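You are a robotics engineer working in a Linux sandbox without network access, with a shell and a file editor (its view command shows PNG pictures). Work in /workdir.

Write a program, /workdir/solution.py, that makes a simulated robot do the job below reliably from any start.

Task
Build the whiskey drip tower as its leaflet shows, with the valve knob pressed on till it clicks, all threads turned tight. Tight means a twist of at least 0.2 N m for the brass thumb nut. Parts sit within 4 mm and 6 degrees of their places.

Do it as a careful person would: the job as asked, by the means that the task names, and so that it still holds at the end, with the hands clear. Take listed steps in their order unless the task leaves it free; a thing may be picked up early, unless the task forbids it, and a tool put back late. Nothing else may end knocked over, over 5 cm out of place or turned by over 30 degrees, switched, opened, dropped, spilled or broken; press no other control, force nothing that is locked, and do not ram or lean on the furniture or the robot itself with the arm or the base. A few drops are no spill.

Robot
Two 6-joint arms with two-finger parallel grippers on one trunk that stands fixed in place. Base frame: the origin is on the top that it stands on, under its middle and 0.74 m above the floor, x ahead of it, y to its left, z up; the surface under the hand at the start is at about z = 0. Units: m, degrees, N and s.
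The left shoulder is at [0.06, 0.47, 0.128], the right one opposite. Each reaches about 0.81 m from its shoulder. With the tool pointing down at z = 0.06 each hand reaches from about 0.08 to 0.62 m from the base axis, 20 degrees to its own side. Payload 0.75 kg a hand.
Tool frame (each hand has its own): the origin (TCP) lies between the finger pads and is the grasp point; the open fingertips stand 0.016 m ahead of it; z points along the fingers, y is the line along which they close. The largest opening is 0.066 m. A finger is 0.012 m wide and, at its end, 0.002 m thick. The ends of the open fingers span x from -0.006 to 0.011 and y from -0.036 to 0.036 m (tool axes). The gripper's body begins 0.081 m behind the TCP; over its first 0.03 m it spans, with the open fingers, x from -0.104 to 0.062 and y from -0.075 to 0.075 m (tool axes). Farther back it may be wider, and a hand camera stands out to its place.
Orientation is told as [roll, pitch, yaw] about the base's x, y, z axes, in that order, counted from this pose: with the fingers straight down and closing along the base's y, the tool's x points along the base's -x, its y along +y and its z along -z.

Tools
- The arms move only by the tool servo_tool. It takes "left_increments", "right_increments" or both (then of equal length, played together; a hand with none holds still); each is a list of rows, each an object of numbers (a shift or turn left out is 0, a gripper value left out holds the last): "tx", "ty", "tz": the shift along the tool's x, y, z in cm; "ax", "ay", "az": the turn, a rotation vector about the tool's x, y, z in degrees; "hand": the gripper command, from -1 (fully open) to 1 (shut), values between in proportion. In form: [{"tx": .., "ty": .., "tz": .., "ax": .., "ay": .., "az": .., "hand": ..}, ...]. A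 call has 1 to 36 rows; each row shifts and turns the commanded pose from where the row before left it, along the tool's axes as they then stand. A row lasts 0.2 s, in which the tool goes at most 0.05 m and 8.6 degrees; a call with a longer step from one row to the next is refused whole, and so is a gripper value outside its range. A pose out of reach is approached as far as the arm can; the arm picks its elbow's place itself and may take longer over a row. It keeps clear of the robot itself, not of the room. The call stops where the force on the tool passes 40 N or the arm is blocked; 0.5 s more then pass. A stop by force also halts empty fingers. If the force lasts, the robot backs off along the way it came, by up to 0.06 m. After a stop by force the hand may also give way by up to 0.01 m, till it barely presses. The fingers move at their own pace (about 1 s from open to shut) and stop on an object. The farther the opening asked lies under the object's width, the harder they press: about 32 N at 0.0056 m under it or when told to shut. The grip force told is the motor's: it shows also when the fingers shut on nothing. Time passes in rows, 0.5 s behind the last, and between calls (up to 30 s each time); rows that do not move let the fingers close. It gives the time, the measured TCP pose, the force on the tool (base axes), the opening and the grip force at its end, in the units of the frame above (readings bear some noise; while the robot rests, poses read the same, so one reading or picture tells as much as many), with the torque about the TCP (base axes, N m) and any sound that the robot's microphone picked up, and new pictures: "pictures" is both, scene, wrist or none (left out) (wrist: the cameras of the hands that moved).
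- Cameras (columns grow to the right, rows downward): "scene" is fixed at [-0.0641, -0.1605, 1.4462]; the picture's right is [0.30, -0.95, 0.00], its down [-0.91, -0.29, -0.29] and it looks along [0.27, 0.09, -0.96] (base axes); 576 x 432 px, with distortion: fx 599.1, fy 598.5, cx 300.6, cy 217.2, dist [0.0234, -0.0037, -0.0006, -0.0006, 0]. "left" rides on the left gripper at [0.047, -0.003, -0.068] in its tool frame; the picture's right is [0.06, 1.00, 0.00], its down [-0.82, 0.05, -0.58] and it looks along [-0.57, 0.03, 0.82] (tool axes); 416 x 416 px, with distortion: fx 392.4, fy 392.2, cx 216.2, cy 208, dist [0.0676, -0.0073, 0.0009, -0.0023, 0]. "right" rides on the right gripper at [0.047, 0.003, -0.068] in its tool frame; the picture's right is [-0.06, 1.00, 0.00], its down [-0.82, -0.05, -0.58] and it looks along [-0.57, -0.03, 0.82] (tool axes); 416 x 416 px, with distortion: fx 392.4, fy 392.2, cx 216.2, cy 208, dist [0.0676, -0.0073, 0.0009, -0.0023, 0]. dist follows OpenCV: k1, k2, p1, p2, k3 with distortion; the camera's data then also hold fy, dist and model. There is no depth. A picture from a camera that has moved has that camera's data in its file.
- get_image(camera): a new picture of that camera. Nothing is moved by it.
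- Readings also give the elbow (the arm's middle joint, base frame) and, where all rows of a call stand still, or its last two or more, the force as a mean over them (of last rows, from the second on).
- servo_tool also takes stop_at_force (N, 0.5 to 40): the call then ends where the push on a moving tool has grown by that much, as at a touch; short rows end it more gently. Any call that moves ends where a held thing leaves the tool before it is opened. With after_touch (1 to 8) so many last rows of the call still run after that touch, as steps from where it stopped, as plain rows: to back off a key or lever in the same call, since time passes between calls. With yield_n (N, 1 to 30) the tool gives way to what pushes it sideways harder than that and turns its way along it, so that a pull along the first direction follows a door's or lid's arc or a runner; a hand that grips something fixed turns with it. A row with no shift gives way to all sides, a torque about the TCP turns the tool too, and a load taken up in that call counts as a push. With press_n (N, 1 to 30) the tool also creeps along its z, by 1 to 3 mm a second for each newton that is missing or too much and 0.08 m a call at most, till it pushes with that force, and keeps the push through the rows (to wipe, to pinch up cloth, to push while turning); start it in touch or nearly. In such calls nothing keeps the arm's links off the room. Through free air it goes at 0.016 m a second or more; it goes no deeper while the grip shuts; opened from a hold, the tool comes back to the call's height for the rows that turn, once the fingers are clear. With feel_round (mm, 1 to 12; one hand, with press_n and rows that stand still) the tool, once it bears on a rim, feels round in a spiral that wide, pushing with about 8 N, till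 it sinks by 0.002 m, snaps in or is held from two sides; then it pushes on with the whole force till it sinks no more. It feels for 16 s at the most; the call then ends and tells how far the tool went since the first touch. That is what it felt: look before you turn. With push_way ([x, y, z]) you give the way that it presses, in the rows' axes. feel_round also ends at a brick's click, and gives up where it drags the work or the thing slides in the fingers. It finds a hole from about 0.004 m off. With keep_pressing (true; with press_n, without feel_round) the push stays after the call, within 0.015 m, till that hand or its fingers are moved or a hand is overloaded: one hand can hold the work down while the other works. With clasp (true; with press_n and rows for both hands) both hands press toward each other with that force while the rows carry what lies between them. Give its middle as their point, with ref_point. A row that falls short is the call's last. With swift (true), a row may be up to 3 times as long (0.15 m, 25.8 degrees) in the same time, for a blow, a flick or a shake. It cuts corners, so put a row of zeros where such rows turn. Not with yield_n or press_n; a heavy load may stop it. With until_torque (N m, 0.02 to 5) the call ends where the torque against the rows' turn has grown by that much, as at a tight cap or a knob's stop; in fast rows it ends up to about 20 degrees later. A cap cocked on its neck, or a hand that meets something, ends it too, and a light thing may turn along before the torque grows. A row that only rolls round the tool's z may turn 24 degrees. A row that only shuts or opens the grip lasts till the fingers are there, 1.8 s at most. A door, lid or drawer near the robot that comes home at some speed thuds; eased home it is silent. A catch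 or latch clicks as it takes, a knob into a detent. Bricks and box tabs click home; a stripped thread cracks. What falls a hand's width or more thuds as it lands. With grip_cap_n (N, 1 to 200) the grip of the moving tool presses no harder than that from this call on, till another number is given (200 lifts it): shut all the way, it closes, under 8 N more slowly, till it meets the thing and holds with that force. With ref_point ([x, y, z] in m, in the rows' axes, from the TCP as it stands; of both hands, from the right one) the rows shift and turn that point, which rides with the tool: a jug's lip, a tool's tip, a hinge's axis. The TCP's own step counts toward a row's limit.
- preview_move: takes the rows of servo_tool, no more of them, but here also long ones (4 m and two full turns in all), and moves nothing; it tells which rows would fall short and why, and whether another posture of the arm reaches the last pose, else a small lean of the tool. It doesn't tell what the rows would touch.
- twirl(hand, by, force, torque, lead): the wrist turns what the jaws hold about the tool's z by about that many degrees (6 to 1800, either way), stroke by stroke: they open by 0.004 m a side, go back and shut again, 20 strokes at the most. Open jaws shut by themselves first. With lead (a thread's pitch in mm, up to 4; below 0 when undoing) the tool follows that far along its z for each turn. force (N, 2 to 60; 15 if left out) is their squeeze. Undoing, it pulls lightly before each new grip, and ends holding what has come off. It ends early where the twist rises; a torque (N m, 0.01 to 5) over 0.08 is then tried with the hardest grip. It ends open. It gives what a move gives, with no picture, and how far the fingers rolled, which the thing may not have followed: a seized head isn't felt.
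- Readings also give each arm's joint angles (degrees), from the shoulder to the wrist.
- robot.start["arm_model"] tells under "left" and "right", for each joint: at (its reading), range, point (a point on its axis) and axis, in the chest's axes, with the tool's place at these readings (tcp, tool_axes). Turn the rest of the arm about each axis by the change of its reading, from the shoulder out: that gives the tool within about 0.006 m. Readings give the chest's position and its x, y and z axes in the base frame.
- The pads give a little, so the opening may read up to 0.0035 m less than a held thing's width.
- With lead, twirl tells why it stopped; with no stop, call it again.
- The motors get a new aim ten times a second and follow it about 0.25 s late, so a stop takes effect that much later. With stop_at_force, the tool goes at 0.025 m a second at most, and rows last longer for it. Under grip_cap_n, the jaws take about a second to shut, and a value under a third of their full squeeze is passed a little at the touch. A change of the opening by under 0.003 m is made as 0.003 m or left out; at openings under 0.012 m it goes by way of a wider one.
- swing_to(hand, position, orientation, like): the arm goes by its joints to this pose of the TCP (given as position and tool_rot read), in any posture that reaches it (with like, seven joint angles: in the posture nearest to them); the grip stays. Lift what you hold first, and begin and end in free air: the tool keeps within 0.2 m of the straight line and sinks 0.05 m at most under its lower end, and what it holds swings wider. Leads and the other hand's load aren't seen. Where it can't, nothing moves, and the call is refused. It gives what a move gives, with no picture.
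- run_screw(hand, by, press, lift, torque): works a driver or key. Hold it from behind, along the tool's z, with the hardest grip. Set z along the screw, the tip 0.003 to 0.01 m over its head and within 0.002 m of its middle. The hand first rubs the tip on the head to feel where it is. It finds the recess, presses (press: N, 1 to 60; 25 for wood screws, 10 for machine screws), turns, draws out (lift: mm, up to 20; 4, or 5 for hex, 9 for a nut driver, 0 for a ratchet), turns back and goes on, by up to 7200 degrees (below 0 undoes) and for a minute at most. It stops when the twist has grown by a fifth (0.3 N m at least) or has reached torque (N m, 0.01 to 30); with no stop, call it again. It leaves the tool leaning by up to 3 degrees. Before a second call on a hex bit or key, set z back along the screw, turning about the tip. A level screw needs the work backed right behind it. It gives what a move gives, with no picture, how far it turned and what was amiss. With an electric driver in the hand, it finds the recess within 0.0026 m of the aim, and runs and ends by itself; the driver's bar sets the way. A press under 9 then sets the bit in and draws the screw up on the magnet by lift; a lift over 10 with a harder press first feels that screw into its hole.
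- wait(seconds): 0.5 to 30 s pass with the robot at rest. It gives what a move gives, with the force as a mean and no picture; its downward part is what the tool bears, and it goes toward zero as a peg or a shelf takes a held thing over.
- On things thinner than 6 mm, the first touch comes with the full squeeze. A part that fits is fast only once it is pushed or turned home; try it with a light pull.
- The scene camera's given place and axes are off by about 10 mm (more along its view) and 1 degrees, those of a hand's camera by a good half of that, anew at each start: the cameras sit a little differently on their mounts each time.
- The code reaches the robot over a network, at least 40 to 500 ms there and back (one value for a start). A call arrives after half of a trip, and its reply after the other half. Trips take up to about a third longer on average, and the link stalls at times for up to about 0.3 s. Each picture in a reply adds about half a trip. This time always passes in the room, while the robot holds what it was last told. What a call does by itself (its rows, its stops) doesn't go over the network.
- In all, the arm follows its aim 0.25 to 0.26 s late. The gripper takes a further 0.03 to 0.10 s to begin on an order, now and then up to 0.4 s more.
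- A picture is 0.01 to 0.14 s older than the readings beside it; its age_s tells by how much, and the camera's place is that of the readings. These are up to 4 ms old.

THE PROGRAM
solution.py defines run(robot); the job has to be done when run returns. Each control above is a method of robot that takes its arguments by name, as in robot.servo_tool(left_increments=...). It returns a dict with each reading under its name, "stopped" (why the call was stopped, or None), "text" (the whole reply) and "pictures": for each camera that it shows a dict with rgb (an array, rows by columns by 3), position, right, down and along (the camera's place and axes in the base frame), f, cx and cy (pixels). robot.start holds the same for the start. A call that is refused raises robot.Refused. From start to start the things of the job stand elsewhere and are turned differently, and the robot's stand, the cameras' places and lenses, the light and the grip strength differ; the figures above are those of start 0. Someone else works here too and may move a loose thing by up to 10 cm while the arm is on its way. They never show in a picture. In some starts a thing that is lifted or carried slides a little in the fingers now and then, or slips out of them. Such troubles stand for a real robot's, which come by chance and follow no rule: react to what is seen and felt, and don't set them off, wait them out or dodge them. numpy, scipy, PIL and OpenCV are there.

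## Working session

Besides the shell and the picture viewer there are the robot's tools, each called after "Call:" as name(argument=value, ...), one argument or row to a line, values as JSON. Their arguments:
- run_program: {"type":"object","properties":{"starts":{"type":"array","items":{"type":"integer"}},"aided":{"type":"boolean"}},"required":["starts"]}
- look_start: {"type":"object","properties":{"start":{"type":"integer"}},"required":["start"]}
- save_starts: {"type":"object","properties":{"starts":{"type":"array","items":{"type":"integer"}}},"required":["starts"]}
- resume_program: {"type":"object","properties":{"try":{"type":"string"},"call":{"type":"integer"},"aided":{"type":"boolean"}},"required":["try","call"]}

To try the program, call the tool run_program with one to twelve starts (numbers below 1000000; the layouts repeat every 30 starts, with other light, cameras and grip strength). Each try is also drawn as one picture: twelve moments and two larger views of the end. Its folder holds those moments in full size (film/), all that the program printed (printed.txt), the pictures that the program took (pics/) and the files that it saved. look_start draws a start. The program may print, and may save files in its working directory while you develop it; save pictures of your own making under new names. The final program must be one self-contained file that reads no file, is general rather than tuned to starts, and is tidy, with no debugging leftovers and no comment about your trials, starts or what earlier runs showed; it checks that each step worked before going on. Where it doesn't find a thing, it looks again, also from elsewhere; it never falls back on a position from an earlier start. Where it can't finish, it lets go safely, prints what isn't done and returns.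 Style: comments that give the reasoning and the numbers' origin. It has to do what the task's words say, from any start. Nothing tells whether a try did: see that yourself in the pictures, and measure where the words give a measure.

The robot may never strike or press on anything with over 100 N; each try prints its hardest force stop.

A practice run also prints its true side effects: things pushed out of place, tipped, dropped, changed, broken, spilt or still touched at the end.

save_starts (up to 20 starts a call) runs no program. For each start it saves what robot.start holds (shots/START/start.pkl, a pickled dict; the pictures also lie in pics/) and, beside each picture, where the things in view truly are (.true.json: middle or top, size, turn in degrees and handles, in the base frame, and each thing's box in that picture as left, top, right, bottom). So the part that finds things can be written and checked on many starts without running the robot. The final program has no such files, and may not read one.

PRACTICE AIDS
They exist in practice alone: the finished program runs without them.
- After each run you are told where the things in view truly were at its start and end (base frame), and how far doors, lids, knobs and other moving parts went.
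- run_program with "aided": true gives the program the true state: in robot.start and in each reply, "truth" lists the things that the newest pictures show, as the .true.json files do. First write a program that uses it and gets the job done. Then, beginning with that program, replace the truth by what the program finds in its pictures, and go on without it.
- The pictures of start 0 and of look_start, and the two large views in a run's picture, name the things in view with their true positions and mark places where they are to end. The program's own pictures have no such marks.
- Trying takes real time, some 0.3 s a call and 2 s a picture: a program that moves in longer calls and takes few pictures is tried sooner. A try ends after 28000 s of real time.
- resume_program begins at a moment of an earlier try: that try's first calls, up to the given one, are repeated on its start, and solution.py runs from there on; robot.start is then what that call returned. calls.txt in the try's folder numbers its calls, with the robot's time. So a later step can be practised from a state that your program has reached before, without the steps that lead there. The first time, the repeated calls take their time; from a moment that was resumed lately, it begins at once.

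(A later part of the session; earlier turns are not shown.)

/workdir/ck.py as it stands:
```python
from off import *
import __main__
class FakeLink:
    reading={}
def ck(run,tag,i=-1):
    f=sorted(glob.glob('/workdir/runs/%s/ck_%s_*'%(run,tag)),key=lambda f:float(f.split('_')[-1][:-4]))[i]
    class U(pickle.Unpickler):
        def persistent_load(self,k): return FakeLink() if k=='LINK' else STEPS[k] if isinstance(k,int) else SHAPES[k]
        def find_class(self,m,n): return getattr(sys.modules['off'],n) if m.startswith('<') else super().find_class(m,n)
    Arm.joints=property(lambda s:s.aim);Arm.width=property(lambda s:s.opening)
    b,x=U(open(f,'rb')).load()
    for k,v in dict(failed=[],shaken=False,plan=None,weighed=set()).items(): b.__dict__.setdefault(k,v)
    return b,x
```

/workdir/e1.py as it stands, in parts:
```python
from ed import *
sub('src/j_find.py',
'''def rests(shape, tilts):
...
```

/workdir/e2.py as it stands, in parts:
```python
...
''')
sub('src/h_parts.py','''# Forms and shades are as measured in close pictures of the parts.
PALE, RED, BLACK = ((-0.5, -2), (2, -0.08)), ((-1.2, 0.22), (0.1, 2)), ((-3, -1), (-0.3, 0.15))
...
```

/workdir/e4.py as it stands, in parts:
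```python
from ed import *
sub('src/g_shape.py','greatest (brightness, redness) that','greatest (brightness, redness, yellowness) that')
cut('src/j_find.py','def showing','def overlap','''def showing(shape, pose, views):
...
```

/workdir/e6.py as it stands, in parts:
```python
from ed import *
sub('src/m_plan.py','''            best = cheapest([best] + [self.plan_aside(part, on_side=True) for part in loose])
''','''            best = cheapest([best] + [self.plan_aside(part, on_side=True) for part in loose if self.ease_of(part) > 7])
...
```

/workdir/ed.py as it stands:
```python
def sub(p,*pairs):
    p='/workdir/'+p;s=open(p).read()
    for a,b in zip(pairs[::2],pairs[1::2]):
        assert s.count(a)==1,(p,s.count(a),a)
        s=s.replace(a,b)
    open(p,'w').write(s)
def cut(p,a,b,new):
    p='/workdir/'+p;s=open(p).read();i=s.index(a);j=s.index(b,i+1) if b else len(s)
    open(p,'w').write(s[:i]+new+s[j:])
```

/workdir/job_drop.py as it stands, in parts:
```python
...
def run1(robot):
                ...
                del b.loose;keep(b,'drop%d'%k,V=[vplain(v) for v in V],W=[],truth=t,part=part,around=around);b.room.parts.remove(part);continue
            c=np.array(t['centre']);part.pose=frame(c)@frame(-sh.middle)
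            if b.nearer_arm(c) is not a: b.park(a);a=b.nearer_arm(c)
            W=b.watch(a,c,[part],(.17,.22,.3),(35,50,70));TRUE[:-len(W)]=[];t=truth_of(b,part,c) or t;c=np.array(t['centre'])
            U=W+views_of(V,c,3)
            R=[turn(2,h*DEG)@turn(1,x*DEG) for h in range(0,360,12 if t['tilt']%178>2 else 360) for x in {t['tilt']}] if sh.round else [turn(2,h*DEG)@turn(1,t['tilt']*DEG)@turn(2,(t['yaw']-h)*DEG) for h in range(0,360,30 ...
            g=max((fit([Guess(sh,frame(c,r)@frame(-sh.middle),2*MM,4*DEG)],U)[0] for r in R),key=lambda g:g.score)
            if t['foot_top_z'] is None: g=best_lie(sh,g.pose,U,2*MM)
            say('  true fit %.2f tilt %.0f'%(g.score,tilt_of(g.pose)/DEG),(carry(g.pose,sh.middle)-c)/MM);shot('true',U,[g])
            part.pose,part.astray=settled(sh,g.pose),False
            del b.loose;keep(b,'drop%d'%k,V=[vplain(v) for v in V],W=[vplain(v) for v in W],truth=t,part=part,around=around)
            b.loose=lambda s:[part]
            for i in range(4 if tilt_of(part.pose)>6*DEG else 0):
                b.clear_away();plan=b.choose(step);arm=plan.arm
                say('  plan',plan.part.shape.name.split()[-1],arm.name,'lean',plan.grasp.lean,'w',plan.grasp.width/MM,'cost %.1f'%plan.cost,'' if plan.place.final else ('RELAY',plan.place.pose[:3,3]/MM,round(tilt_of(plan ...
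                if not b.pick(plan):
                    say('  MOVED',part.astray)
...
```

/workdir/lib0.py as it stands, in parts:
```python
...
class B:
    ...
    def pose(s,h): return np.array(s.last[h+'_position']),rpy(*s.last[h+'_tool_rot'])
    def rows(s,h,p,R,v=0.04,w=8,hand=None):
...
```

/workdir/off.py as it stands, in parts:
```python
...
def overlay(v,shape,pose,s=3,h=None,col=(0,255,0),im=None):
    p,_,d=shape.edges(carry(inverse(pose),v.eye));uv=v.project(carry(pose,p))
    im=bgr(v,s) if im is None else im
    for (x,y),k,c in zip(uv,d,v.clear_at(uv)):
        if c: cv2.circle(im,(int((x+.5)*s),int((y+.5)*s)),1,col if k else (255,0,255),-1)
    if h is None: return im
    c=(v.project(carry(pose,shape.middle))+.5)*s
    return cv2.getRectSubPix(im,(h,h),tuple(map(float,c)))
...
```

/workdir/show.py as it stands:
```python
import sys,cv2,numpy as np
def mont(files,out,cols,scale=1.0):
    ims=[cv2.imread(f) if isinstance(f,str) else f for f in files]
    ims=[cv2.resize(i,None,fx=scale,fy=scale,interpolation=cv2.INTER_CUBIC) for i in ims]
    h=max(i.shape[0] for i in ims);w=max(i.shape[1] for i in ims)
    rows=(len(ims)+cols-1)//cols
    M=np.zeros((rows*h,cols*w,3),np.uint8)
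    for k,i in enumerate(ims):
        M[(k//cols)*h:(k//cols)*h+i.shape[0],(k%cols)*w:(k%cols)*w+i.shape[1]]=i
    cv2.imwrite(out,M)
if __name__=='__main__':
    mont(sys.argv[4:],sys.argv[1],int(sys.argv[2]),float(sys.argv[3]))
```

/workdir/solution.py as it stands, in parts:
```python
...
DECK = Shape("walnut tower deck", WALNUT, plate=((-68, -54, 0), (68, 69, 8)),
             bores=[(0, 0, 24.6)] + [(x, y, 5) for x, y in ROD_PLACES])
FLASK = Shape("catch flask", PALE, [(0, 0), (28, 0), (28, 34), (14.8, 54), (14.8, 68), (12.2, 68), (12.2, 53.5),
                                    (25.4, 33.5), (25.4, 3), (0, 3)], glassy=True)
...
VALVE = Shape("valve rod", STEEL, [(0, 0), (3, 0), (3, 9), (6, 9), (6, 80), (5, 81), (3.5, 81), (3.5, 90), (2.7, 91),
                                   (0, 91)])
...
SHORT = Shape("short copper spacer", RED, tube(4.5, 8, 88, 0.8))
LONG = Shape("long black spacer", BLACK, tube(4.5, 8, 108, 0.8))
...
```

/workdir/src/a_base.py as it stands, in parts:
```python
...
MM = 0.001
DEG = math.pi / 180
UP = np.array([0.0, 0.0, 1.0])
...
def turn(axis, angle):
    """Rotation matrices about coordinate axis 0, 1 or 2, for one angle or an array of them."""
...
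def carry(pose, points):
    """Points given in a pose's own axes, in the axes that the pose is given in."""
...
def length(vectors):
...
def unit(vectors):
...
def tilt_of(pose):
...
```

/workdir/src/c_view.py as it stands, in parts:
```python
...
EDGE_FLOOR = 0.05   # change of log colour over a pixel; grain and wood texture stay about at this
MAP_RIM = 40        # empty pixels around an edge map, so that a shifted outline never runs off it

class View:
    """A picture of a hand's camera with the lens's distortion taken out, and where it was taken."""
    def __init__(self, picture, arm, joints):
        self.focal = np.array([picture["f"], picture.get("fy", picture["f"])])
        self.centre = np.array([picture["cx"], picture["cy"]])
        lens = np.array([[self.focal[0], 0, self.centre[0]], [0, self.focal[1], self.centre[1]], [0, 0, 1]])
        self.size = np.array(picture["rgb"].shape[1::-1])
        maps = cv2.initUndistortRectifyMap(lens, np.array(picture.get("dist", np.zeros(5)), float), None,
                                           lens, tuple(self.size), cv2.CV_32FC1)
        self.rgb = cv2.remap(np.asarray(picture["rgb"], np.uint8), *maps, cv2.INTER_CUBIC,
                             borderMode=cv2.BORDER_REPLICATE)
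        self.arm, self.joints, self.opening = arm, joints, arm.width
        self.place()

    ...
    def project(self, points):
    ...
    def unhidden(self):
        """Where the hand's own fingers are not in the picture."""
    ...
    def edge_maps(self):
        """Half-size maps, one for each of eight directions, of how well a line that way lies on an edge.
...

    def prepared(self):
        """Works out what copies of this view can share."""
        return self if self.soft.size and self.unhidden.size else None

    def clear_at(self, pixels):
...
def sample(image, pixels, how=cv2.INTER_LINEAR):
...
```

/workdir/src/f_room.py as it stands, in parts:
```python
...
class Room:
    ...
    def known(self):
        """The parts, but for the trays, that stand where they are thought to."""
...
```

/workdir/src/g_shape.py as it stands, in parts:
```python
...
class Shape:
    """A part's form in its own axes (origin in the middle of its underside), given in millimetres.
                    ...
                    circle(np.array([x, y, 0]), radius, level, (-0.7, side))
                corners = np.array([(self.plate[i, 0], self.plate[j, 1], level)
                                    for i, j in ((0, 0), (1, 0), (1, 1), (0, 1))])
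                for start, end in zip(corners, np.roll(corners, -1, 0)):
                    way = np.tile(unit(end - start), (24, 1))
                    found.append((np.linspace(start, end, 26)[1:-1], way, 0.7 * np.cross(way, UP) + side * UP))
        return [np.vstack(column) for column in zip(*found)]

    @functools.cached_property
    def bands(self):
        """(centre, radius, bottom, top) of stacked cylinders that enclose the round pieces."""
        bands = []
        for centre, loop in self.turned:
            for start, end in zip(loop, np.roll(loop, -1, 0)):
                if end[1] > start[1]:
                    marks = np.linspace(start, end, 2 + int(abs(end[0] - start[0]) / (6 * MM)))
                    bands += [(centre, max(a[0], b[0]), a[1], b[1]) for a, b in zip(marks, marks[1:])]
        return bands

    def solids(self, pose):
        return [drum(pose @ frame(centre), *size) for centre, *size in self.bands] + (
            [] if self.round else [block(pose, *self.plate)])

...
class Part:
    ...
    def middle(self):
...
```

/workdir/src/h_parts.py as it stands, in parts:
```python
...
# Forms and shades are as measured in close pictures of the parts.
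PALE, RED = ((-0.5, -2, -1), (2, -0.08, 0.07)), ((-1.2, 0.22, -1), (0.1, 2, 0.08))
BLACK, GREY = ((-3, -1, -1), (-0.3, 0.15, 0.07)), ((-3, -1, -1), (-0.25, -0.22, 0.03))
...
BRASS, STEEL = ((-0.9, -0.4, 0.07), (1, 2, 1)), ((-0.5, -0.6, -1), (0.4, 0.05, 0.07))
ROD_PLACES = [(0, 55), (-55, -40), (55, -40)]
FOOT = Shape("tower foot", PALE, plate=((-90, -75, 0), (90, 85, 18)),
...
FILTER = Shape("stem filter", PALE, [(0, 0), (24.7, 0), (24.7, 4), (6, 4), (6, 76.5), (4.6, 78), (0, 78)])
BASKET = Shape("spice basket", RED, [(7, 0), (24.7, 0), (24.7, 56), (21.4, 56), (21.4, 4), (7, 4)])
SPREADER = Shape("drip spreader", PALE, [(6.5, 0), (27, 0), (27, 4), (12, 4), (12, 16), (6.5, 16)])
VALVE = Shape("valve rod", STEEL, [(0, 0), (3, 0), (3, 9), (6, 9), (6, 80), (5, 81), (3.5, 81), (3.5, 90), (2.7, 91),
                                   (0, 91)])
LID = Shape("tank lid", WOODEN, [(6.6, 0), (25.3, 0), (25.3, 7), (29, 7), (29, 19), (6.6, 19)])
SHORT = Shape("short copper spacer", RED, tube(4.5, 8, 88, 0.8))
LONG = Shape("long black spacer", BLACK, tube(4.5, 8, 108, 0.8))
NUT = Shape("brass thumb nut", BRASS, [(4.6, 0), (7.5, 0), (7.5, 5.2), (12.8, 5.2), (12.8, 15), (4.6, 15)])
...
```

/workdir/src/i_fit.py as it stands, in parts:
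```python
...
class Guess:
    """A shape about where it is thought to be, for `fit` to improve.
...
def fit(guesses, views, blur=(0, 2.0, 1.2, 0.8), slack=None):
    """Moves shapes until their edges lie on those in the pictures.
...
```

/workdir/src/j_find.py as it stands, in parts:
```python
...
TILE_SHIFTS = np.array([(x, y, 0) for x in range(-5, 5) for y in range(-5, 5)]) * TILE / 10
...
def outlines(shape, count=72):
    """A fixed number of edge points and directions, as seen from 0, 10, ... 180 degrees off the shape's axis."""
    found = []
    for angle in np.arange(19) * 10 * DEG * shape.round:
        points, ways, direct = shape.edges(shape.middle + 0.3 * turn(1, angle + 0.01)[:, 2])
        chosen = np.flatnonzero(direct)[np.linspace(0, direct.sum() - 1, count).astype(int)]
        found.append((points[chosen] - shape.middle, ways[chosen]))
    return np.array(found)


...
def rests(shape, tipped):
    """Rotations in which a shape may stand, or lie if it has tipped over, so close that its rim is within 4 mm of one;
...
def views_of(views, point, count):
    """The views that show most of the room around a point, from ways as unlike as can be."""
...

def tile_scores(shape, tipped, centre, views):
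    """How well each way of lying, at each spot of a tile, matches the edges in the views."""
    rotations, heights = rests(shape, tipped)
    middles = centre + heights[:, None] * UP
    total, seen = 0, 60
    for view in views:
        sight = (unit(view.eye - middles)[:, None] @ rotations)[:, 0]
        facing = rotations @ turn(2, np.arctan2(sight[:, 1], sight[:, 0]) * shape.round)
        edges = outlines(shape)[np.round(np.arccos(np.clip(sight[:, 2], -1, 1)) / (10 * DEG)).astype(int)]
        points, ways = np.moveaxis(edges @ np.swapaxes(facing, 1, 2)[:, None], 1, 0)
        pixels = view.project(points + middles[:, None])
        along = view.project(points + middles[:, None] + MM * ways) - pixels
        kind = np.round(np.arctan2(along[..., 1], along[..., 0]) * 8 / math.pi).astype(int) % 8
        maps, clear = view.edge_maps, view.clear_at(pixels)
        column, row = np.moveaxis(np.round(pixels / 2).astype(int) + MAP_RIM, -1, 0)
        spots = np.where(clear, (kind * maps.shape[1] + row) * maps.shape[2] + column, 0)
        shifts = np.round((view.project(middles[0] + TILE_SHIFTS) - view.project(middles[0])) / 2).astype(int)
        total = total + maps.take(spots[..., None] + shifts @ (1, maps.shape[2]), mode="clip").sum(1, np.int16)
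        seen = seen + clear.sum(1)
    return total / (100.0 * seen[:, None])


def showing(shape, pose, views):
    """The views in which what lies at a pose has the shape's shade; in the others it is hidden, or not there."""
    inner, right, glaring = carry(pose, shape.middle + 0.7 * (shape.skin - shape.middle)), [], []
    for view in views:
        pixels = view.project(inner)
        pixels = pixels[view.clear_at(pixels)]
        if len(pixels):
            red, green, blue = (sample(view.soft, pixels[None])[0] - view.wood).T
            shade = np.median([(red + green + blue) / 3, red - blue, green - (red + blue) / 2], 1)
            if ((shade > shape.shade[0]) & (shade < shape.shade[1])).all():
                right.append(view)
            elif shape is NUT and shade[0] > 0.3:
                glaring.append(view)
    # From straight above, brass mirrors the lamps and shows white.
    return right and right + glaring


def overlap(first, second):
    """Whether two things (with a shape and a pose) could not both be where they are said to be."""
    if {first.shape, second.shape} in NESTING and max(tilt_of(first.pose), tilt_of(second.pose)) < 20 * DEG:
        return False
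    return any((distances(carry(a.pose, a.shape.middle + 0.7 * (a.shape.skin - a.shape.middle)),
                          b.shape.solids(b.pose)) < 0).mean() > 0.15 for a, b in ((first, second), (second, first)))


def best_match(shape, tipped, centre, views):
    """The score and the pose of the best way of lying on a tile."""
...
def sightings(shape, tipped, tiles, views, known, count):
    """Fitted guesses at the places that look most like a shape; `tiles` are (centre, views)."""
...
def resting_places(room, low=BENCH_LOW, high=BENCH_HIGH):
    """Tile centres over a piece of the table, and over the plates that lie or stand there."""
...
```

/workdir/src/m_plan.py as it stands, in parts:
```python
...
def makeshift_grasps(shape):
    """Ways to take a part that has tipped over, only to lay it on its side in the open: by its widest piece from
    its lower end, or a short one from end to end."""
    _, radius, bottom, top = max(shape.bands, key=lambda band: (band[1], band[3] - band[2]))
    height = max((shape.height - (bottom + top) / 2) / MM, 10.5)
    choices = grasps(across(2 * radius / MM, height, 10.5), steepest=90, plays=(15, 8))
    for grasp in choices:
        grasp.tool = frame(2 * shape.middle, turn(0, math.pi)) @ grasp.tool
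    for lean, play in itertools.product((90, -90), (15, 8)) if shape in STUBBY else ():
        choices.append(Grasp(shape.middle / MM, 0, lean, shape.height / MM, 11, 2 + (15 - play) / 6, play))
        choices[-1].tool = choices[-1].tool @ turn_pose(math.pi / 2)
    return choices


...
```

```bash
cd /workdir; cat ed.py; cat > t60.py <<'EOF'
from ck import *
import off,os
def mkv(b,D):
    V=[]
    for d in D:
        v=View.__new__(View);v.__dict__.update(d);v.arm=b.arms[d['name']=='right'];V.append(v)
    return V
def drops():
    for f in sorted(glob.glob('runs/04[89]_*/ck_drop*')):
        run=f.split('/')[1];tag=os.path.basename(f).split('_')[1];b,x=ck(run,tag)
        if x['truth'] is None or not x['W']: continue
        yield run,tag,b,x,mkv(b,x['V']),mkv(b,x['W'])
if __name__=='__main__':
  for i,(run,tag,b,x,V,W) in enumerate(drops()):
    if i%2!=int(sys.argv[1]): continue
    part=x['part'];sh=part.shape;a=x['around'];known=[p for p in b.room.known() if p is not part];part.astray=True;t=time.time()
    cs=resting_places(b.room,a[:2]-.15,a[:2]+.16);tiles=[(c,views_of(V,c+.025*UP,5)) for c in cs];tiles=[t_ for t_ in tiles if len(t_[1])>1]
    G=[g for tp in (False,True) if sh is not DECK or not tp for g in sightings(sh,tp,tiles,V,known,4)]
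    def ok(g):
        d=g.pose[:3,2]@part.pose[:3,2];d=abs(d) if sh in(SHORT,LONG) else d;e=length(carry(g.pose,sh.middle)-part.middle)
        return 'T' if e<6*MM and d>.94 else 'n' if e<.02 else 'f'
    G.sort(key=lambda g:-g.score)
    print(run[:3]+run[9:],tag,sh.name.split()[-1],'t%.0f'%(tilt_of(part.pose)/DEG),'%.0fs'%(time.time()-t),' '.join('%s%.2f'%(ok(g),g.score) for g in G[:5]),flush=True)
EOF
export OMP_NUM_THREADS=1 OPENBLAS_NUM_THREADS=1; python3 t60.py 0 > v/o0.txt & python3 t60.py 1 > v/o1.txt; wait; cat v/o0.txt v/o1.txt | sort -k3,3 -s
```

```text
def sub(p,*pairs):
    p='/workdir/'+p;s=open(p).read()
    for a,b in zip(pairs[::2],pairs[1::2]):
        assert s.count(a)==1,(p,s.count(a),a)
        s=s.replace(a,b)
    open(p,'w').write(s)
def cut(p,a,b,new):
    p='/workdir/'+p;s=open(p).read();i=s.index(a);j=s.index(b,i+1) if b else len(s)
    open(p,'w').write(s[:i]+new+s[j:])
04910 drop7 basket t0 3s T0.66 T0.61 n0.56 n0.52 n0.51
04912 drop7 basket t76 2s T0.61 n0.47 n0.31
04914 drop7 basket t90 3s T0.68 f0.48 f0.47 n0.40 n0.32
04918 drop7 basket t90 2s n0.40
0494 drop7 basket t87 2s n0.56 n0.36
0495 drop7 basket t0 2s T0.71 n0.63 n0.62 n0.61 f0.43
0481 drop7 basket t0 2s 
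0493 drop7 basket t90 2s 
0498 drop7 basket t90 2s n0.60 n0.37
0494 drop13 deck t0 1s n0.75 f0.62 f0.31 f0.25
0498 drop13 deck t0 1s f0.26 f0.25 f0.20 f0.17
0481 drop13 deck t0 1s T0.71 f0.28 f0.23 f0.22
0493 drop13 deck t0 1s T0.68 T0.67 f0.60 f0.22
0495 drop13 deck t0 1s T0.68 f0.66 f0.65 f0.19
0481 drop6 filter t99 2s T0.54 f0.38 f0.32 f0.32 f0.30
04911 drop6 filter t18 3s n0.55 T0.54 f0.38 f0.33 f0.26
0498 drop6 filter t0 2s T0.73 n0.49 n0.42 f0.40 f0.24
04912 drop6 filter t104 2s T0.56 f0.41 f0.40 f0.39 f0.37
04914 drop6 filter t105 2s n0.53 f0.29 f0.28 f0.28
04918 drop6 filter t105 2s f0.40 f0.39 f0.36 f0.33 f0.33
0492 drop6 filter t104 2s T0.58 f0.39 f0.38 f0.33 f0.31
0481 drop10 flask t0 3s T0.60 f0.42 n0.38 n0.37 n0.37
04910 drop10 flask t55 3s f0.51 f0.48 f0.47 f0.43 f0.43
04914 drop10 flask t0 5s T0.54 f0.48 f0.44 f0.42 n0.40
04919 drop10 flask t91 3s f0.37 f0.35 n0.34 n0.33 n0.32
0494 drop10 flask t0 4s T0.51 n0.39 f0.37 f0.36 f0.35
04912 drop10 flask t0 2s T0.65 n0.46 n0.45 n0.44 n0.39
0493 drop10 flask t90 3s f0.31 n0.30 f0.28 f0.27 n0.26
0495 drop10 flask t91 2s T0.43 f0.29 f0.28 f0.27 f0.26
04912 drop11 jar t35 4s f0.48 f0.44 f0.44 T0.41 f0.41
04916 drop11 jar t34 4s T0.56 T0.54 f0.36 f0.33 f0.33
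0495 drop11 jar t35 5s T0.58 f0.49 f0.45 f0.33 f0.32
0498 drop11 jar t0 4s T0.62 f0.55 f0.45 f0.44 f0.43
0481 drop11 jar t0 5s T0.61 f0.45 f0.44 n0.43 f0.43
04910 drop11 jar t34 3s T0.50 f0.41 f0.32 f0.30 n0.30
04918 drop11 jar t35 3s f0.50 f0.49 T0.46 f0.45 f0.43
0495 drop2 knob t0 2s T0.69 T0.63 f0.42 f0.35
04918 drop2 knob t0 1s T0.67 T0.62
04919 drop2 knob t89 2s n0.69 T0.65
0493 drop2 knob t0 1s T0.72 T0.67
0494 drop2 knob t90 1s n0.66 n0.61
04910 drop3 lid t0 5s T0.69 T0.62 f0.34 f0.28 f0.25
04914 drop3 lid t0 6s T0.81 T0.72 f0.39 f0.39 f0.38
0498 drop3 lid t0 5s T0.83 T0.78 T0.77 T0.75 f0.41
04912 drop0 nut t175 1s n0.77 n0.77
04918 drop0 nut t0 1s T0.78 T0.76
0493 drop0 nut t0 1s T0.74 T0.74
0493 drop1 nut t0 1s T0.77 T0.76
04910 drop1 nut t0 1s T0.77 T0.76
04911 drop1 nut t47 3s T0.65 n0.56 f0.28 f0.25 f0.22
0492 drop0 nut t0 1s T0.78 T0.74
0494 drop0 nut t0 1s T0.77 T0.73 f0.47
04912 drop5 rod t91 4s f0.42 f0.35 f0.33 f0.32 f0.31
04914 drop5 rod t91 2s f0.39 f0.38 f0.36 f0.36 f0.34
04918 drop5 rod t88 3s f0.43 f0.41 f0.40 f0.39 f0.38
0481 drop5 rod t0 4s T0.54 n0.51 f0.44 f0.44 f0.39
04916 drop5 rod t88 3s f0.48 f0.44 f0.44 f0.43 f0.40
04919 drop5 rod t90 3s f0.45 f0.44 f0.41 f0.39 f0.38
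0481 drop8 spacer t0 2s 
04919 drop8 spacer t88 2s T0.58 f0.43 f0.42 f0.42 f0.40
0493 drop9 spacer t90 3s f0.58 f0.57 f0.54 f0.43 f0.41
0494 drop9 spacer t90 3s T0.77 f0.59 f0.53 f0.51 f0.49
0498 drop8 spacer t0 2s 
0481 drop9 spacer t0 2s T0.73 f0.61 f0.57 f0.55 f0.50
04910 drop9 spacer t89 2s f0.62 f0.60 f0.60 f0.51 f0.45
04911 drop9 spacer t90 3s f0.61 f0.51 f0.46 f0.45 f0.42
04912 drop9 spacer t90 3s T0.73 f0.57 f0.54 f0.53 f0.49
04914 drop9 spacer t90 3s f0.51 f0.50 f0.48 f0.45 f0.34
04918 drop8 spacer t90 2s T0.65
0494 drop8 spacer t22 2s n0.58 n0.57 n0.57 f0.54 f0.48
0495 drop9 spacer t90 3s T0.72 f0.48 f0.46 f0.44 f0.42
0481 drop4 spreader t0 3s T0.66 T0.62 f0.46 f0.46 f0.40
04919 drop4 spreader t0 4s T0.70 T0.70 f0.34 f0.26 f0.22
0493 drop4 spreader t0 4s T0.77 T0.77 f0.33 f0.22 f0.21
04910 drop4 spreader t8 3s n0.79 n0.77 f0.43 f0.38 f0.36
04912 drop4 spreader t0 4s T0.66 T0.64 f0.45 f0.45 f0.44
04914 drop4 spreader t0 4s n0.74 n0.72 f0.50 f0.50 f0.41
0495 drop4 spreader t0 3s T0.70 T0.69 T0.69 f0.51 f0.40
0481 drop12 tank t0 4s T0.58 T0.55 n0.48 n0.48 T0.45
04910 drop12 tank t90 4s T0.47 f0.33 f0.30 f0.28 n0.26
04911 drop12 tank t82 5s n0.31 f0.31 n0.31 n0.30 f0.29
04918 drop12 tank t35 3s T0.57 f0.48 n0.36 n0.35 n0.26
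0492 drop12 tank t90 5s T0.54 f0.34 f0.33 f0.33 f0.28
0493 drop12 tank t90 4s T0.57 f0.42 n0.36 n0.29 n0.28
04914 drop12 tank t35 3s T0.54 T0.49 f0.43 f0.27 n0.25
0494 drop12 tank t0 4s T0.55 T0.47 n0.42 n0.42 n0.41
0498 drop12 tank t90 5s T0.52 T0.47 f0.36 f0.32 f0.28
```

```bash
cd /workdir; cat > t61.py <<'EOF'
from t60 import *
def shades(shape,pose,views):
    inner=carry(pose, shape.middle + 0.7 * (shape.skin - shape.middle));o=[]
    for view in views:
        pixels = view.project(inner);pixels = pixels[view.clear_at(pixels)]
        if len(pixels):
            red, green, blue = (sample(view.soft, pixels[None])[0] - view.wood).T
            o.append(np.median([(red + green + blue) / 3, red - blue, green - (red + blue) / 2], 1))
    return np.array(o).reshape(-1,3)
if __name__=='__main__':
  bad=[l.split()[:2] for f in('v/o0.txt','v/o1.txt') for l in open(f) if not l.split('s ')[-1].startswith('T') ];rows=[]
  for run,tag,b,x,V,W in drops():
    if [run[:3]+run[9:],tag] not in bad: continue
    p=x['part'];sh=p.shape;m=p.middle;near=views_of(V,m,8)
    if sh in STUBBY: continue
    s,q=best_match(sh,tilt_of(p.pose)>.3,np.r_[m[:2],.004],near) if near else (0,p.pose);g=fit([Guess(sh,p.pose,2*MM,3*DEG)],near or V)[0]
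    print(len(rows),run[:3]+run[9:],sh.name.split()[-1],'t%.0f'%(tilt_of(p.pose)/DEG),'d%.0f z%.0f low%.0f'%(length((m-x['around'])[:2])/MM,m[2]/MM,carry(p.pose,sh.skin)[:,2].min()/MM),'views',len(near),'shown',len(showing(sh,p.pose,near)),'tile %.2f e%.0f ax%.2f'%(s,length(carry(q,sh.middle)-m)/MM,q[:3,2]@p.pose[:3,2]),'fit %.2f'%g.score,np.median(shades(sh,p.pose,near),0) if near else '')
    ims=[overlay(v,sh,p.pose,.8,140) for v in (near+W)[:2]];rows.append(np.hstack(ims));cv2.putText(rows[-1],str(len(rows)-1),(3,14),0,.5,(255,255,255))
  rows+=[0*rows[0]]*(-len(rows)%5)
  cv2.imwrite('v/a.png',np.vstack([np.hstack(rows[i:i+5]) for i in range(0,len(rows),5)]))
EOF
python3 t61.py
```

```text
0 0481 basket t0 d0 z36 low8 views 5 shown 2 tile 0.75 e4 ax1.00 fit 0.63 [ 0.22  0.06 -0.06]
1 0481 spacer t0 d1 z52 low8 views 2 shown 1 tile 0.57 e4 ax1.00 fit 0.65 [-0.24  0.24 -0.04]
2 04910 flask t55 d38 z41 low-1 views 5 shown 5 tile 0.28 e15 ax-0.41 fit 0.47 [ 0.14 -0.48 -0.01]
3 04910 spacer t89 d249 z7 low-1 views 0 shown 0 tile 0.00 e0 ax1.00 fit 0.00 
4 04911 tank t82 d62 z31 low-1 views 4 shown 4 tile 0.39 e5 ax1.00 fit 0.62 [-0.3   0.57  0.02]
5 04911 filter t18 d12 z44 low-1 views 2 shown 2 tile 0.40 e5 ax1.00 fit 0.71 [-0.05 -0.29 -0.03]
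6 04911 spacer t90 d59 z16 low8 views 4 shown 4 tile 0.46 e11 ax0.96 fit 0.93 [-1.13 -0.4  -0.05]
7 04912 jar t35 d22 z40 low6 views 4 shown 4 tile 0.51 e1 ax1.00 fit 0.31 [ 0.22 -0.44 -0.  ]
8 04912 rod t91 d248 z5 low-2 views 1 shown 1 tile 0.18 e39 ax-0.34 fit 0.57 [-0.05 -0.41 -0.05]
9 04914 rod t91 d98 z13 low7 views 1 shown 1 tile 0.25 e38 ax-0.13 fit 0.42 [ 0.08 -0.34 -0.04]
10 04914 filter t105 d79 z15 low-1 views 3 shown 2 tile 0.30 e9 ax0.99 fit 0.77 [-0.01 -0.38 -0.06]
11 04914 spacer t90 d54 z16 low8 views 3 shown 3 tile 0.40 e4 ax-1.00 fit 0.93 [-1.3  -0.37 -0.05]
12 04916 rod t88 d85 z13 low6 views 2 shown 1 tile 0.31 e35 ax-0.24 fit 0.59 [ 0.22 -0.42 -0.03]
13 04918 jar t35 d22 z40 low5 views 4 shown 4 tile 0.55 e1 ax1.00 fit 0.35 [ 0.14 -0.42  0.  ]
14 04918 rod t88 d56 z13 low6 views 3 shown 3 tile 0.32 e37 ax0.13 fit 0.57 [-0.02 -0.38 -0.03]
15 04918 filter t105 d108 z15 low-1 views 2 shown 2 tile 0.38 e8 ax1.00 fit 0.77 [-0.2  -0.32 -0.04]
16 04918 basket t90 d74 z25 low-0 views 5 shown 0 tile 0.43 e4 ax-1.00 fit 0.84 [-0.04  0.13 -0.06]
17 04919 flask t91 d113 z28 low-0 views 4 shown 4 tile 0.35 e16 ax-0.01 fit 0.47 [ 0.17 -0.47 -0.  ]
18 04919 rod t90 d63 z14 low8 views 2 shown 1 tile 0.31 e39 ax-0.16 fit 0.77 [ 0.26 -0.44 -0.05]
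19 0493 flask t90 d69 z28 low-0 views 4 shown 4 tile 0.35 e20 ax0.08 fit 0.30 [ 0.2  -0.48 -0.  ]
20 0493 basket t90 d61 z33 low8 views 3 shown 1 tile 0.39 e20 ax-0.11 fit 0.80 [-0.02  0.2  -0.08]
21 0493 spacer t90 d38 z15 low7 views 2 shown 2 tile 0.45 e3 ax-1.00 fit 0.83 [-1.13 -0.44 -0.04]
22 0494 deck t0 d15 z24 low24 views 5 shown 3 tile 0.63 e15 ax1.00 fit 0.38 [-0.2  -0.19 -0.07]
23 0494 basket t87 d53 z25 low-1 views 5 shown 1 tile 0.44 e3 ax-1.00 fit 0.88 [ 0.02  0.2  -0.07]
24 0494 spacer t22 d19 z69 low25 views 4 shown 4 tile 0.44 e21 ax1.00 fit 0.76 [-0.5   0.55 -0.06]
25 0498 deck t0 d5 z24 low24 views 4 shown 2 tile 0.63 e6 ax1.00 fit 0.89 [-0.07 -0.15 -0.05]
26 0498 basket t90 d65 z25 low-0 views 4 shown 3 tile 0.43 e4 ax-1.00 fit 0.86 [-0.26  0.26 -0.07]
27 0498 spacer t0 d3 z52 low8 views 3 shown 1 tile 0.60 e4 ax1.00 fit 0.68 [-0.23  0.23 -0.03]
```

View /workdir/v/a.png

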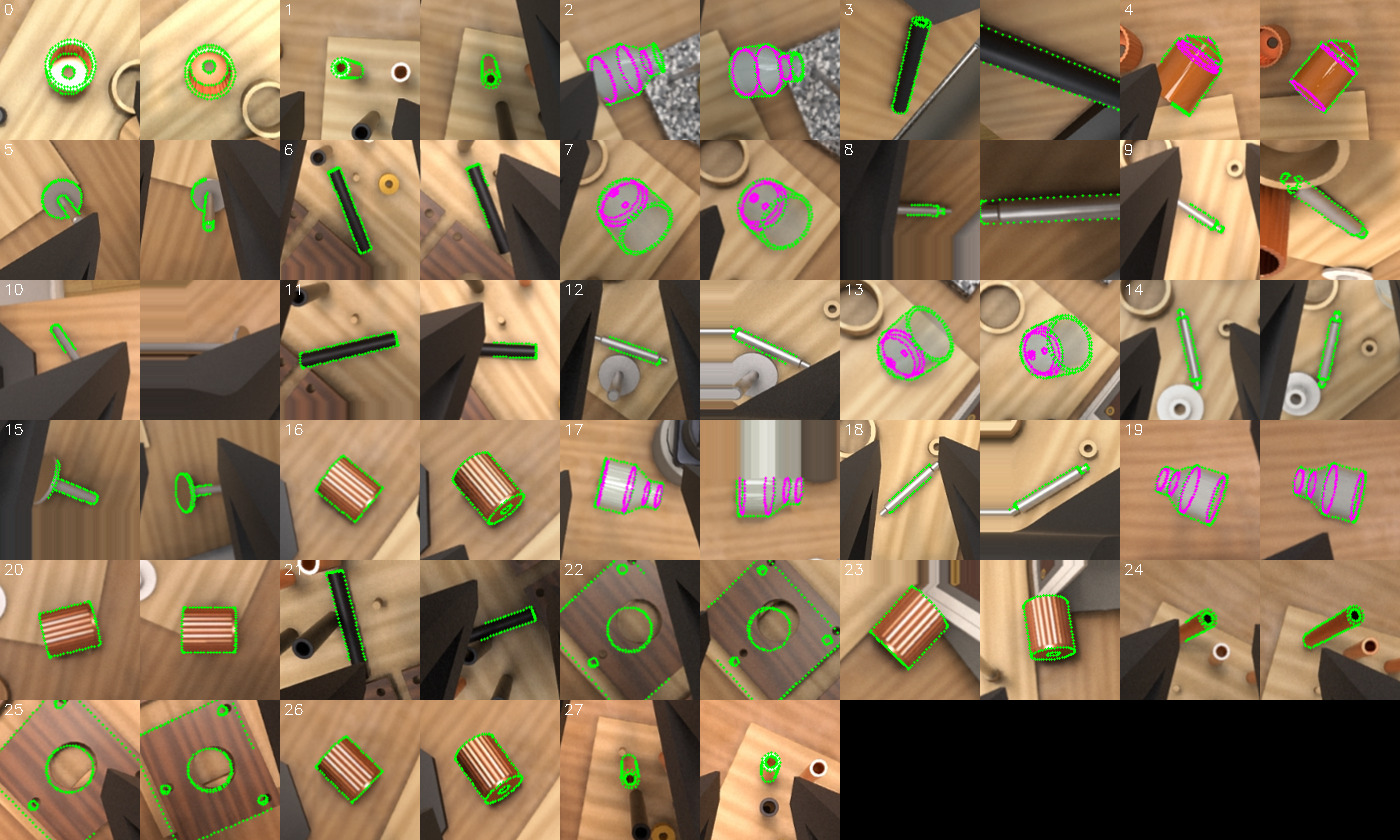

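```bash
cd /workdir; cat > t62.py <<'EOF'
from t61 import *
S={};rows=[]
for run,tag,b,x,V,W in drops():
    p=x['part'];sh=p.shape;near=views_of(V,p.middle,8)
    S.setdefault((sh.name,tilt_of(p.pose)>.4),[]).append(shades(sh,p.pose,near))
    if sh in(VALVE,FLASK) and tilt_of(p.pose)>.4 and len(rows)<8:
        v=near[0];r,g,bl=np.moveaxis(cv2.GaussianBlur(v.soft,(0,0),1.2)-v.wood,-1,0)
        rows.append(cv2.resize(np.hstack([bgr(v),cv2.applyColorMap(np.clip((r-bl+.6)/.9*255,0,255).astype(np.uint8),cv2.COLORMAP_JET)]),None,fx=.55,fy=.55))
for k in sorted(S):
    a=np.vstack(S[k]);print(k,len(a),*[np.percentile(a[:,i],(5,50,95)) for i in range(3)])
rows.append(0*rows[0]);cv2.imwrite('v/a.png',np.vstack([np.hstack(rows[i:i+3]) for i in range(0,9,3)]))
EOF
python3 t62.py
```

```text
('amber whiskey tank', False) 10 [-0.35 -0.32  0.23] [-0.21  0.63  0.75] [-0.04  0.07  0.14]
('amber whiskey tank', True) 30 [-0.53 -0.35 -0.26] [0.51 0.61 0.72] [0.01 0.03 0.07]
('black valve knob', False) 7 [-0.77 -0.52 -0.44] [-0.48 -0.45 -0.43] [-0.05 -0.05 -0.04]
('black valve knob', True) 8 [-0.87 -0.85 -0.73] [-0.45 -0.41 -0.4 ] [-0.06 -0.05 -0.05]
('brass thumb nut', False) 22 [-0.2   0.39  0.6 ] [-0.51 -0.1   0.45] [-0.04  0.12  0.2 ]
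('brass thumb nut', True) 8 [-0.54 -0.2   0.44] [-0.36  0.43  0.6 ] [0.02 0.18 0.19]
('catch flask', False) 16 [0.13 0.17 0.32] [-0.44 -0.4  -0.37] [-0.01 -0.    0.  ]
('catch flask', True) 16 [0.11 0.16 0.36] [-0.51 -0.47 -0.46] [-0.01 -0.    0.  ]
('clear spice jar', False) 10 [0.06 0.16 0.28] [-0.45 -0.42 -0.36] [-0.02 -0.01 -0.  ]
('clear spice jar', True) 21 [0.09 0.13 0.22] [-0.48 -0.44 -0.41] [-0.01 -0.01  0.  ]
('drip spreader', False) 19 [0.36 0.51 0.57] [-0.54 -0.48 -0.4 ] [-0.05 -0.03 -0.02]
('long black spacer', False) 3 [-0.57 -0.45 -0.39] [-0.21 -0.18 -0.06] [-0.04 -0.02  0.01]
('long black spacer', True) 20 [-1.31 -1.16 -0.97] [-0.44 -0.4  -0.35] [-0.07 -0.05 -0.04]
('short copper spacer', False) 8 [-0.55 -0.34 -0.13] [0.2  0.34 0.62] [-0.06 -0.05 -0.02]
('short copper spacer', True) 7 [-0.45 -0.21 -0.09] [0.16 0.26 0.41] [-0.09 -0.08 -0.07]
('spice basket', False) 15 [-0.83 -0.22  0.33] [-0.23  0.48  0.77] [-0.16 -0.12 -0.04]
('spice basket', True) 26 [-0.41 -0.18  0.07] [0.03 0.24 0.4 ] [-0.1  -0.08 -0.05]
('stem filter', False) 5 [-0.07  0.33  0.4 ] [-0.54 -0.46 -0.24] [-0.08 -0.04 -0.03]
('stem filter', True) 13 [-0.2  -0.1   0.16] [-0.44 -0.34 -0.22] [-0.06 -0.04 -0.02]
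('tank lid', False) 13 [-0.03  0.07  0.21] [-0.04  0.05  0.08] [-0.01 -0.    0.01]
('valve rod', False) 3 [-0.08 -0.01  0.3 ] [-0.44 -0.28 -0.21] [-0.04 -0.01 -0.01]
('valve rod', True) 9 [-0.05  0.08  0.44] [-0.49 -0.38 -0.33] [-0.05 -0.04 -0.03]
('walnut tower deck', False) 24 [-0.25 -0.09  0.05] [-0.26 -0.19 -0.12] [-0.07 -0.06 -0.05]
```

View /workdir/v/a.png

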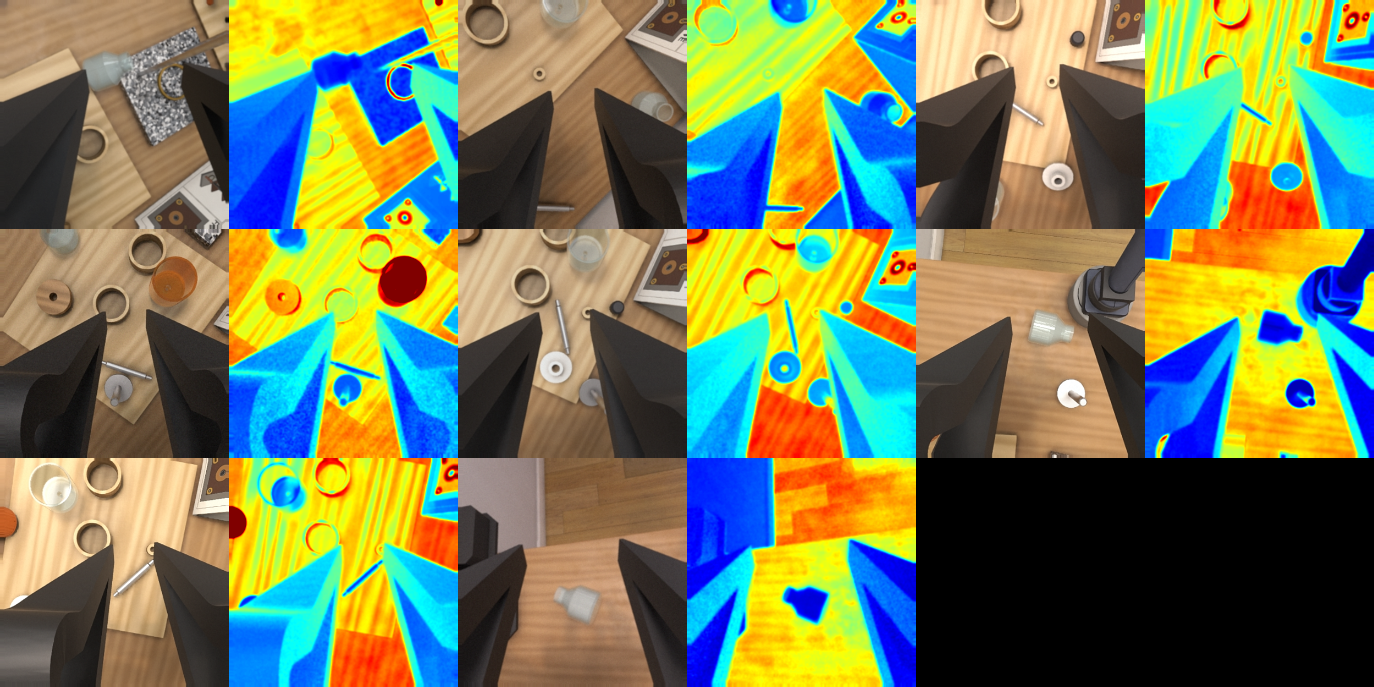

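```bash
cd /workdir; cat > e20.py <<'EOF'
from ed import *
sub('src/c_view.py','''        self.arm, self.joints, self.opening = arm, joints, arm.width
''','''        self.arm, self.joints, self.opening = arm, joints, arm.width
''',
'''    def prepared(self):''','''    def shades(self, colours):
        """Brightness, redness and yellowness of log colours, counted from those of the table."""
        return (colours - self.wood) @ np.array([(1 / 3, 1, -0.5), (1 / 3, 0, 1), (1 / 3, -1, -0.5)], np.float32)

    @functools.lru_cache(100)
    def shade_map(self, shape):
        """A half-size map of how well within a shape's limits of shade each spot is, from 0 to 100."""
        shades = self.shades(cv2.blur(self.soft, (3, 3))[::2, ::2])
        margin = (np.minimum(shades - shape.shade[0], shape.shade[1] - shades) / SHADE_SCATTER).min(-1)
        return np.pad((100 * np.clip(margin, 0, 1) * self.unhidden[::2, ::2]).astype(np.int8), MAP_RIM)

    def prepared(self):''',
'''MAP_RIM = 40 ''','''SHADE_SCATTER = (0.35, 0.22, 0.05)      # how much the shade of one part differs between pictures
MAP_RIM = 40 ''')
sub('src/h_parts.py','((-1.2, 0.22, -1), (0.1, 2, 0.08))','((-1.2, 0.2, -1), (0.1, 2, 0.08))',
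'VALVE = Shape("valve rod", STEEL,','VALVE = Shape("valve rod", PALE,',
'Shape("spice basket", RED,','Shape("spice basket", COPPER,','Shape("short copper spacer", RED,','Shape("short copper spacer", COPPER,',
'ROD_PLACES = ','COPPER = ((-1.2, 0.0, -1), (0.4, 2, -0.025))\nROD_PLACES = ')
sub('src/g_shape.py','''    def solids(self, pose):''','''    @functools.cached_property
    def widest(self):
        """The radius and the middle of the widest piece."""
        _, radius, bottom, top = max(self.bands, key=lambda band: (band[1], band[3] - band[2]))
        return radius, (bottom + top) / 2 * UP

    def solids(self, pose):''')
sub('src/m_plan.py','''    _, radius, bottom, top = max(shape.bands, key=lambda band: (band[1], band[3] - band[2]))
    height = max((shape.height - (bottom + top) / 2) / MM, 10.5)''','''    radius, middle = shape.widest
    height = max((shape.height - middle[2]) / MM, 10.5)''')
sub('src/j_find.py','''        chosen = np.flatnonzero(direct)[np.linspace(0, direct.sum() - 1, count).astype(int)]
''','''        # Points crowd on small rims, so only one in each few millimetres counts.
        spaced = np.sort(np.unique(np.round(points[direct] / (3.5 * MM)), axis=0, return_index=True)[1])
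        chosen = np.flatnonzero(direct)[spaced[np.linspace(0, len(spaced) - 1, count).astype(int)]]
''')
cut('src/j_find.py','def tile_scores','def overlap','''def tile_scores(shape, tipped, centre, views):
    """How well each way of lying, at each spot of a tile, matches the edges in the views.

    A part can tip in so many ways that one of them fits almost any edges, so then its shade counts as well.
    """
    rotations, heights = rests(shape, tipped)
    middles = centre + heights[:, None] * UP
    total = seen = filled = inside = 0

    def summed(maps, pixels, layer):
        clear = view.clear_at(pixels)
        column, row = np.moveaxis(np.round(pixels / 2).astype(int) + MAP_RIM, -1, 0)
        spots = np.where(clear, (layer * maps.shape[-2] + row) * maps.shape[-1] + column, 0)
        return maps.take(spots[..., None] + shifts @ (1, maps.shape[-1]), mode="clip").sum(1, np.int16), clear.sum(1)

    for view in views:
        sight = (unit(view.eye - middles)[:, None] @ rotations)[:, 0]
        facing = rotations @ turn(2, np.arctan2(sight[:, 1], sight[:, 0]) * shape.round)
        edges = outlines(shape)[np.round(np.arccos(np.clip(sight[:, 2], -1, 1)) / (10 * DEG)).astype(int)]
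        points, ways = np.moveaxis(edges @ np.swapaxes(facing, 1, 2)[:, None], 1, 0)
        pixels = view.project(points + middles[:, None])
        along = view.project(points + middles[:, None] + MM * ways) - pixels
        kind = np.round(np.arctan2(along[..., 1], along[..., 0]) * 8 / math.pi).astype(int) % 8
        shifts = np.round((view.project(middles[0] + TILE_SHIFTS) - view.project(middles[0])) / 2).astype(int)
        hits, count = summed(view.edge_maps, pixels, kind)
        total, seen = total + hits, seen + count
        if tipped:
            hits, count = summed(view.shade_map(shape), view.project(0.65 * points[:, ::3] + middles[:, None]), 0)
            filled, inside = filled + hits, inside + count
    scores = total / (100.0 * (seen[:, None] + 60))
    return scores * (0.4 + filled / (100.0 * (inside[:, None] + 5))) if tipped else scores


def showing(shape, pose, views):
    """The views in which what lies at a pose has the shape's shade; in the others it is hidden, or not there."""
    inner, right, glaring = carry(pose, shape.middle + 0.7 * (shape.skin - shape.middle)), [], []
    for view in views:
        pixels = view.project(inner)
        pixels = pixels[view.clear_at(pixels)]
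        if len(pixels):
            shade = np.median(view.shades(sample(view.soft, pixels[None])[0]), 0)
            if ((shade > shape.shade[0]) & (shade < shape.shade[1])).all():
                right.append(view)
            elif shape in (NUT, BASKET) and shade[0] > 0.3:
                glaring.append(view)
    # From straight above, flat metal mirrors the lamps and shows white.
    return right and right + glaring


''')
EOF
PYTHONPATH=. python3 e20.py; export OMP_NUM_THREADS=1 OPENBLAS_NUM_THREADS=1; cp v/o0.txt v/p0.txt; cp v/o1.txt v/p1.txt;  python3 t60.py 0 > v/o0.txt & python3 t60.py 1 > v/o1.txt; wait; cat v/o0.txt v/o1.txt | sort -k3,3 -s | grep -v ' t0 .s T'
```

```text
04912 drop7 basket t76 2s T0.66 n0.51 n0.44 n0.41 n0.30
04914 drop7 basket t90 2s T0.72 n0.36 n0.34 n0.32
04918 drop7 basket t90 3s n0.42 n0.42 f0.40
0494 drop7 basket t87 2s n0.66 n0.37 f0.30
0493 drop7 basket t90 2s n0.42 n0.37
0498 drop7 basket t90 2s n0.51 n0.39 n0.36
0494 drop13 deck t0 1s n0.75 f0.62 f0.31 f0.31
0481 drop6 filter t99 2s T0.54 f0.33 f0.32 f0.30 f0.30
04911 drop6 filter t18 3s T0.56 T0.54 f0.37 f0.35 f0.27
04912 drop6 filter t104 3s T0.53 f0.39 f0.38 f0.37 f0.32
04914 drop6 filter t105 2s n0.48 f0.32 f0.32 f0.30
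04918 drop6 filter t105 2s f0.42 f0.39 f0.39 f0.39 f0.38
0492 drop6 filter t104 2s T0.56 f0.39 f0.34 f0.34 f0.29
04910 drop10 flask t55 3s f0.51 f0.49 f0.44 f0.43 f0.41
04914 drop10 flask t0 4s f0.55 T0.54 f0.50 n0.50 n0.47
04919 drop10 flask t91 3s n0.40 n0.38 n0.38 f0.37 f0.36
0493 drop10 flask t90 3s n0.33 n0.32 f0.31 f0.29 f0.24
0495 drop10 flask t91 3s T0.50 T0.49 f0.33 f0.29 f0.29
04912 drop11 jar t35 3s T0.50 f0.49 f0.48 f0.46 f0.46
04916 drop11 jar t34 4s T0.66 T0.64 f0.33 f0.33 f0.32
0495 drop11 jar t35 4s T0.70 T0.69 f0.56 f0.53 f0.48
04910 drop11 jar t34 4s T0.61 f0.49 f0.49 f0.46 f0.35
04918 drop11 jar t35 3s f0.58 f0.55 T0.54 f0.50 f0.44
04919 drop2 knob t89 2s n0.68 T0.66
0494 drop2 knob t90 1s n0.66 T0.62
04912 drop0 nut t175 1s n0.78 n0.72
04911 drop1 nut t47 1s T0.69 n0.58
04912 drop5 rod t91 4s f0.51 f0.43 f0.38 f0.32 f0.30
04914 drop5 rod t91 2s f0.39 f0.37 f0.37 f0.36 f0.36
04918 drop5 rod t88 3s f0.48 f0.44 f0.43 f0.42 f0.42
0481 drop5 rod t0 3s n0.55 n0.50 f0.49 f0.47 f0.46
04916 drop5 rod t88 3s f0.60 n0.51 f0.48 n0.48 f0.46
04919 drop5 rod t90 3s T0.61 f0.60 f0.47 f0.47 f0.46
04919 drop8 spacer t88 2s T0.69 T0.65 T0.58 T0.55 f0.42
0493 drop9 spacer t90 3s T0.68 T0.64 f0.45 f0.43 f0.41
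0494 drop9 spacer t90 3s T0.85 T0.81 f0.53 f0.52 f0.48
0498 drop8 spacer t0 2s 
04910 drop9 spacer t89 3s f0.61 f0.59 f0.56 f0.49 f0.44
04911 drop9 spacer t90 3s f0.59 f0.51 f0.48 f0.47 f0.46
04912 drop9 spacer t90 3s T0.82 f0.62 f0.56 f0.50 f0.47
04914 drop9 spacer t90 3s T0.70 f0.48 f0.47 f0.47 f0.37
04918 drop8 spacer t90 2s T0.71 T0.70 n0.49 f0.44 f0.43
0494 drop8 spacer t22 2s n0.64 n0.60 n0.57 n0.55 f0.53
0495 drop9 spacer t90 3s T0.83 T0.82 T0.72 T0.72 f0.44
04910 drop4 spreader t8 1s n0.87 n0.84 n0.82 n0.81 n0.76
04914 drop4 spreader t0 3s n0.76 n0.72 f0.54 f0.53 f0.47
04910 drop12 tank t90 4s T0.47 f0.35 f0.32 n0.27
04911 drop12 tank t82 5s T0.48 n0.38 n0.35 n0.31 n0.29
04918 drop12 tank t35 3s T0.54 f0.45 n0.37 n0.33 n0.27
0492 drop12 tank t90 5s T0.51 f0.31 f0.28 f0.28 f0.26
0493 drop12 tank t90 4s T0.57 T0.47 n0.37 n0.30 n0.30
04914 drop12 tank t35 3s T0.52 T0.47 f0.35 n0.25 f0.23
0498 drop12 tank t90 5s T0.48 T0.48 f0.28 f0.28 f0.27
```

```bash
cd /workdir; cat > t63.py <<'EOF'
from t60 import *
want=[a.split(':') for a in sys.argv[1:]];rows=[]
for run,tag,b,x,V,W in drops():
    if [run[:3]+run[9:],tag[4:]] not in want: continue
    part=x['part'];sh=part.shape;a=x['around'];known=[p for p in b.room.known() if p is not part];part.astray=True
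    cs=resting_places(b.room,a[:2]-.15,a[:2]+.16);tiles=[(c,views_of(V,c+.025*UP,5)) for c in cs];tiles=[t_ for t_ in tiles if len(t_[1])>1]
    G=sorted(sightings(sh,True,tiles,V,known,4),key=lambda g:-g.score)[:4];m=part.middle;near=views_of(V,m,5);s,q=best_match(sh,True,np.r_[m[:2],.004],near)
    ims=[]
    for pose,t in [(g.pose,'%.2f'%g.score) for g in G]+[(q,'tile %.2f'%s)]:
        ims.append(overlay(views_of(V,carry(pose,sh.middle),1)[0],sh,pose,1.2,190));cv2.putText(ims[-1],t,(3,14),0,.5,(255,255,255))
    v=near[0];c=v.project(m)/2+MAP_RIM
    for mp in(v.edge_maps.max(0),v.shade_map(sh)): ims.append(cv2.cvtColor(cv2.resize(cv2.getRectSubPix((np.clip(mp,0,100)*2.5).astype(np.uint8),(79,79),tuple(map(float,c))),(190,190)),cv2.COLOR_GRAY2BGR))
    rows.append(np.hstack([0*ims[0]]*(7-len(ims))+ims))
cv2.imwrite('v/a.png',np.vstack(rows))
EOF
python3 t63.py 04918:5 04916:5 04911:9 04918:6 04919:10 04918:7 04918:11
```

```text
(no output)
```

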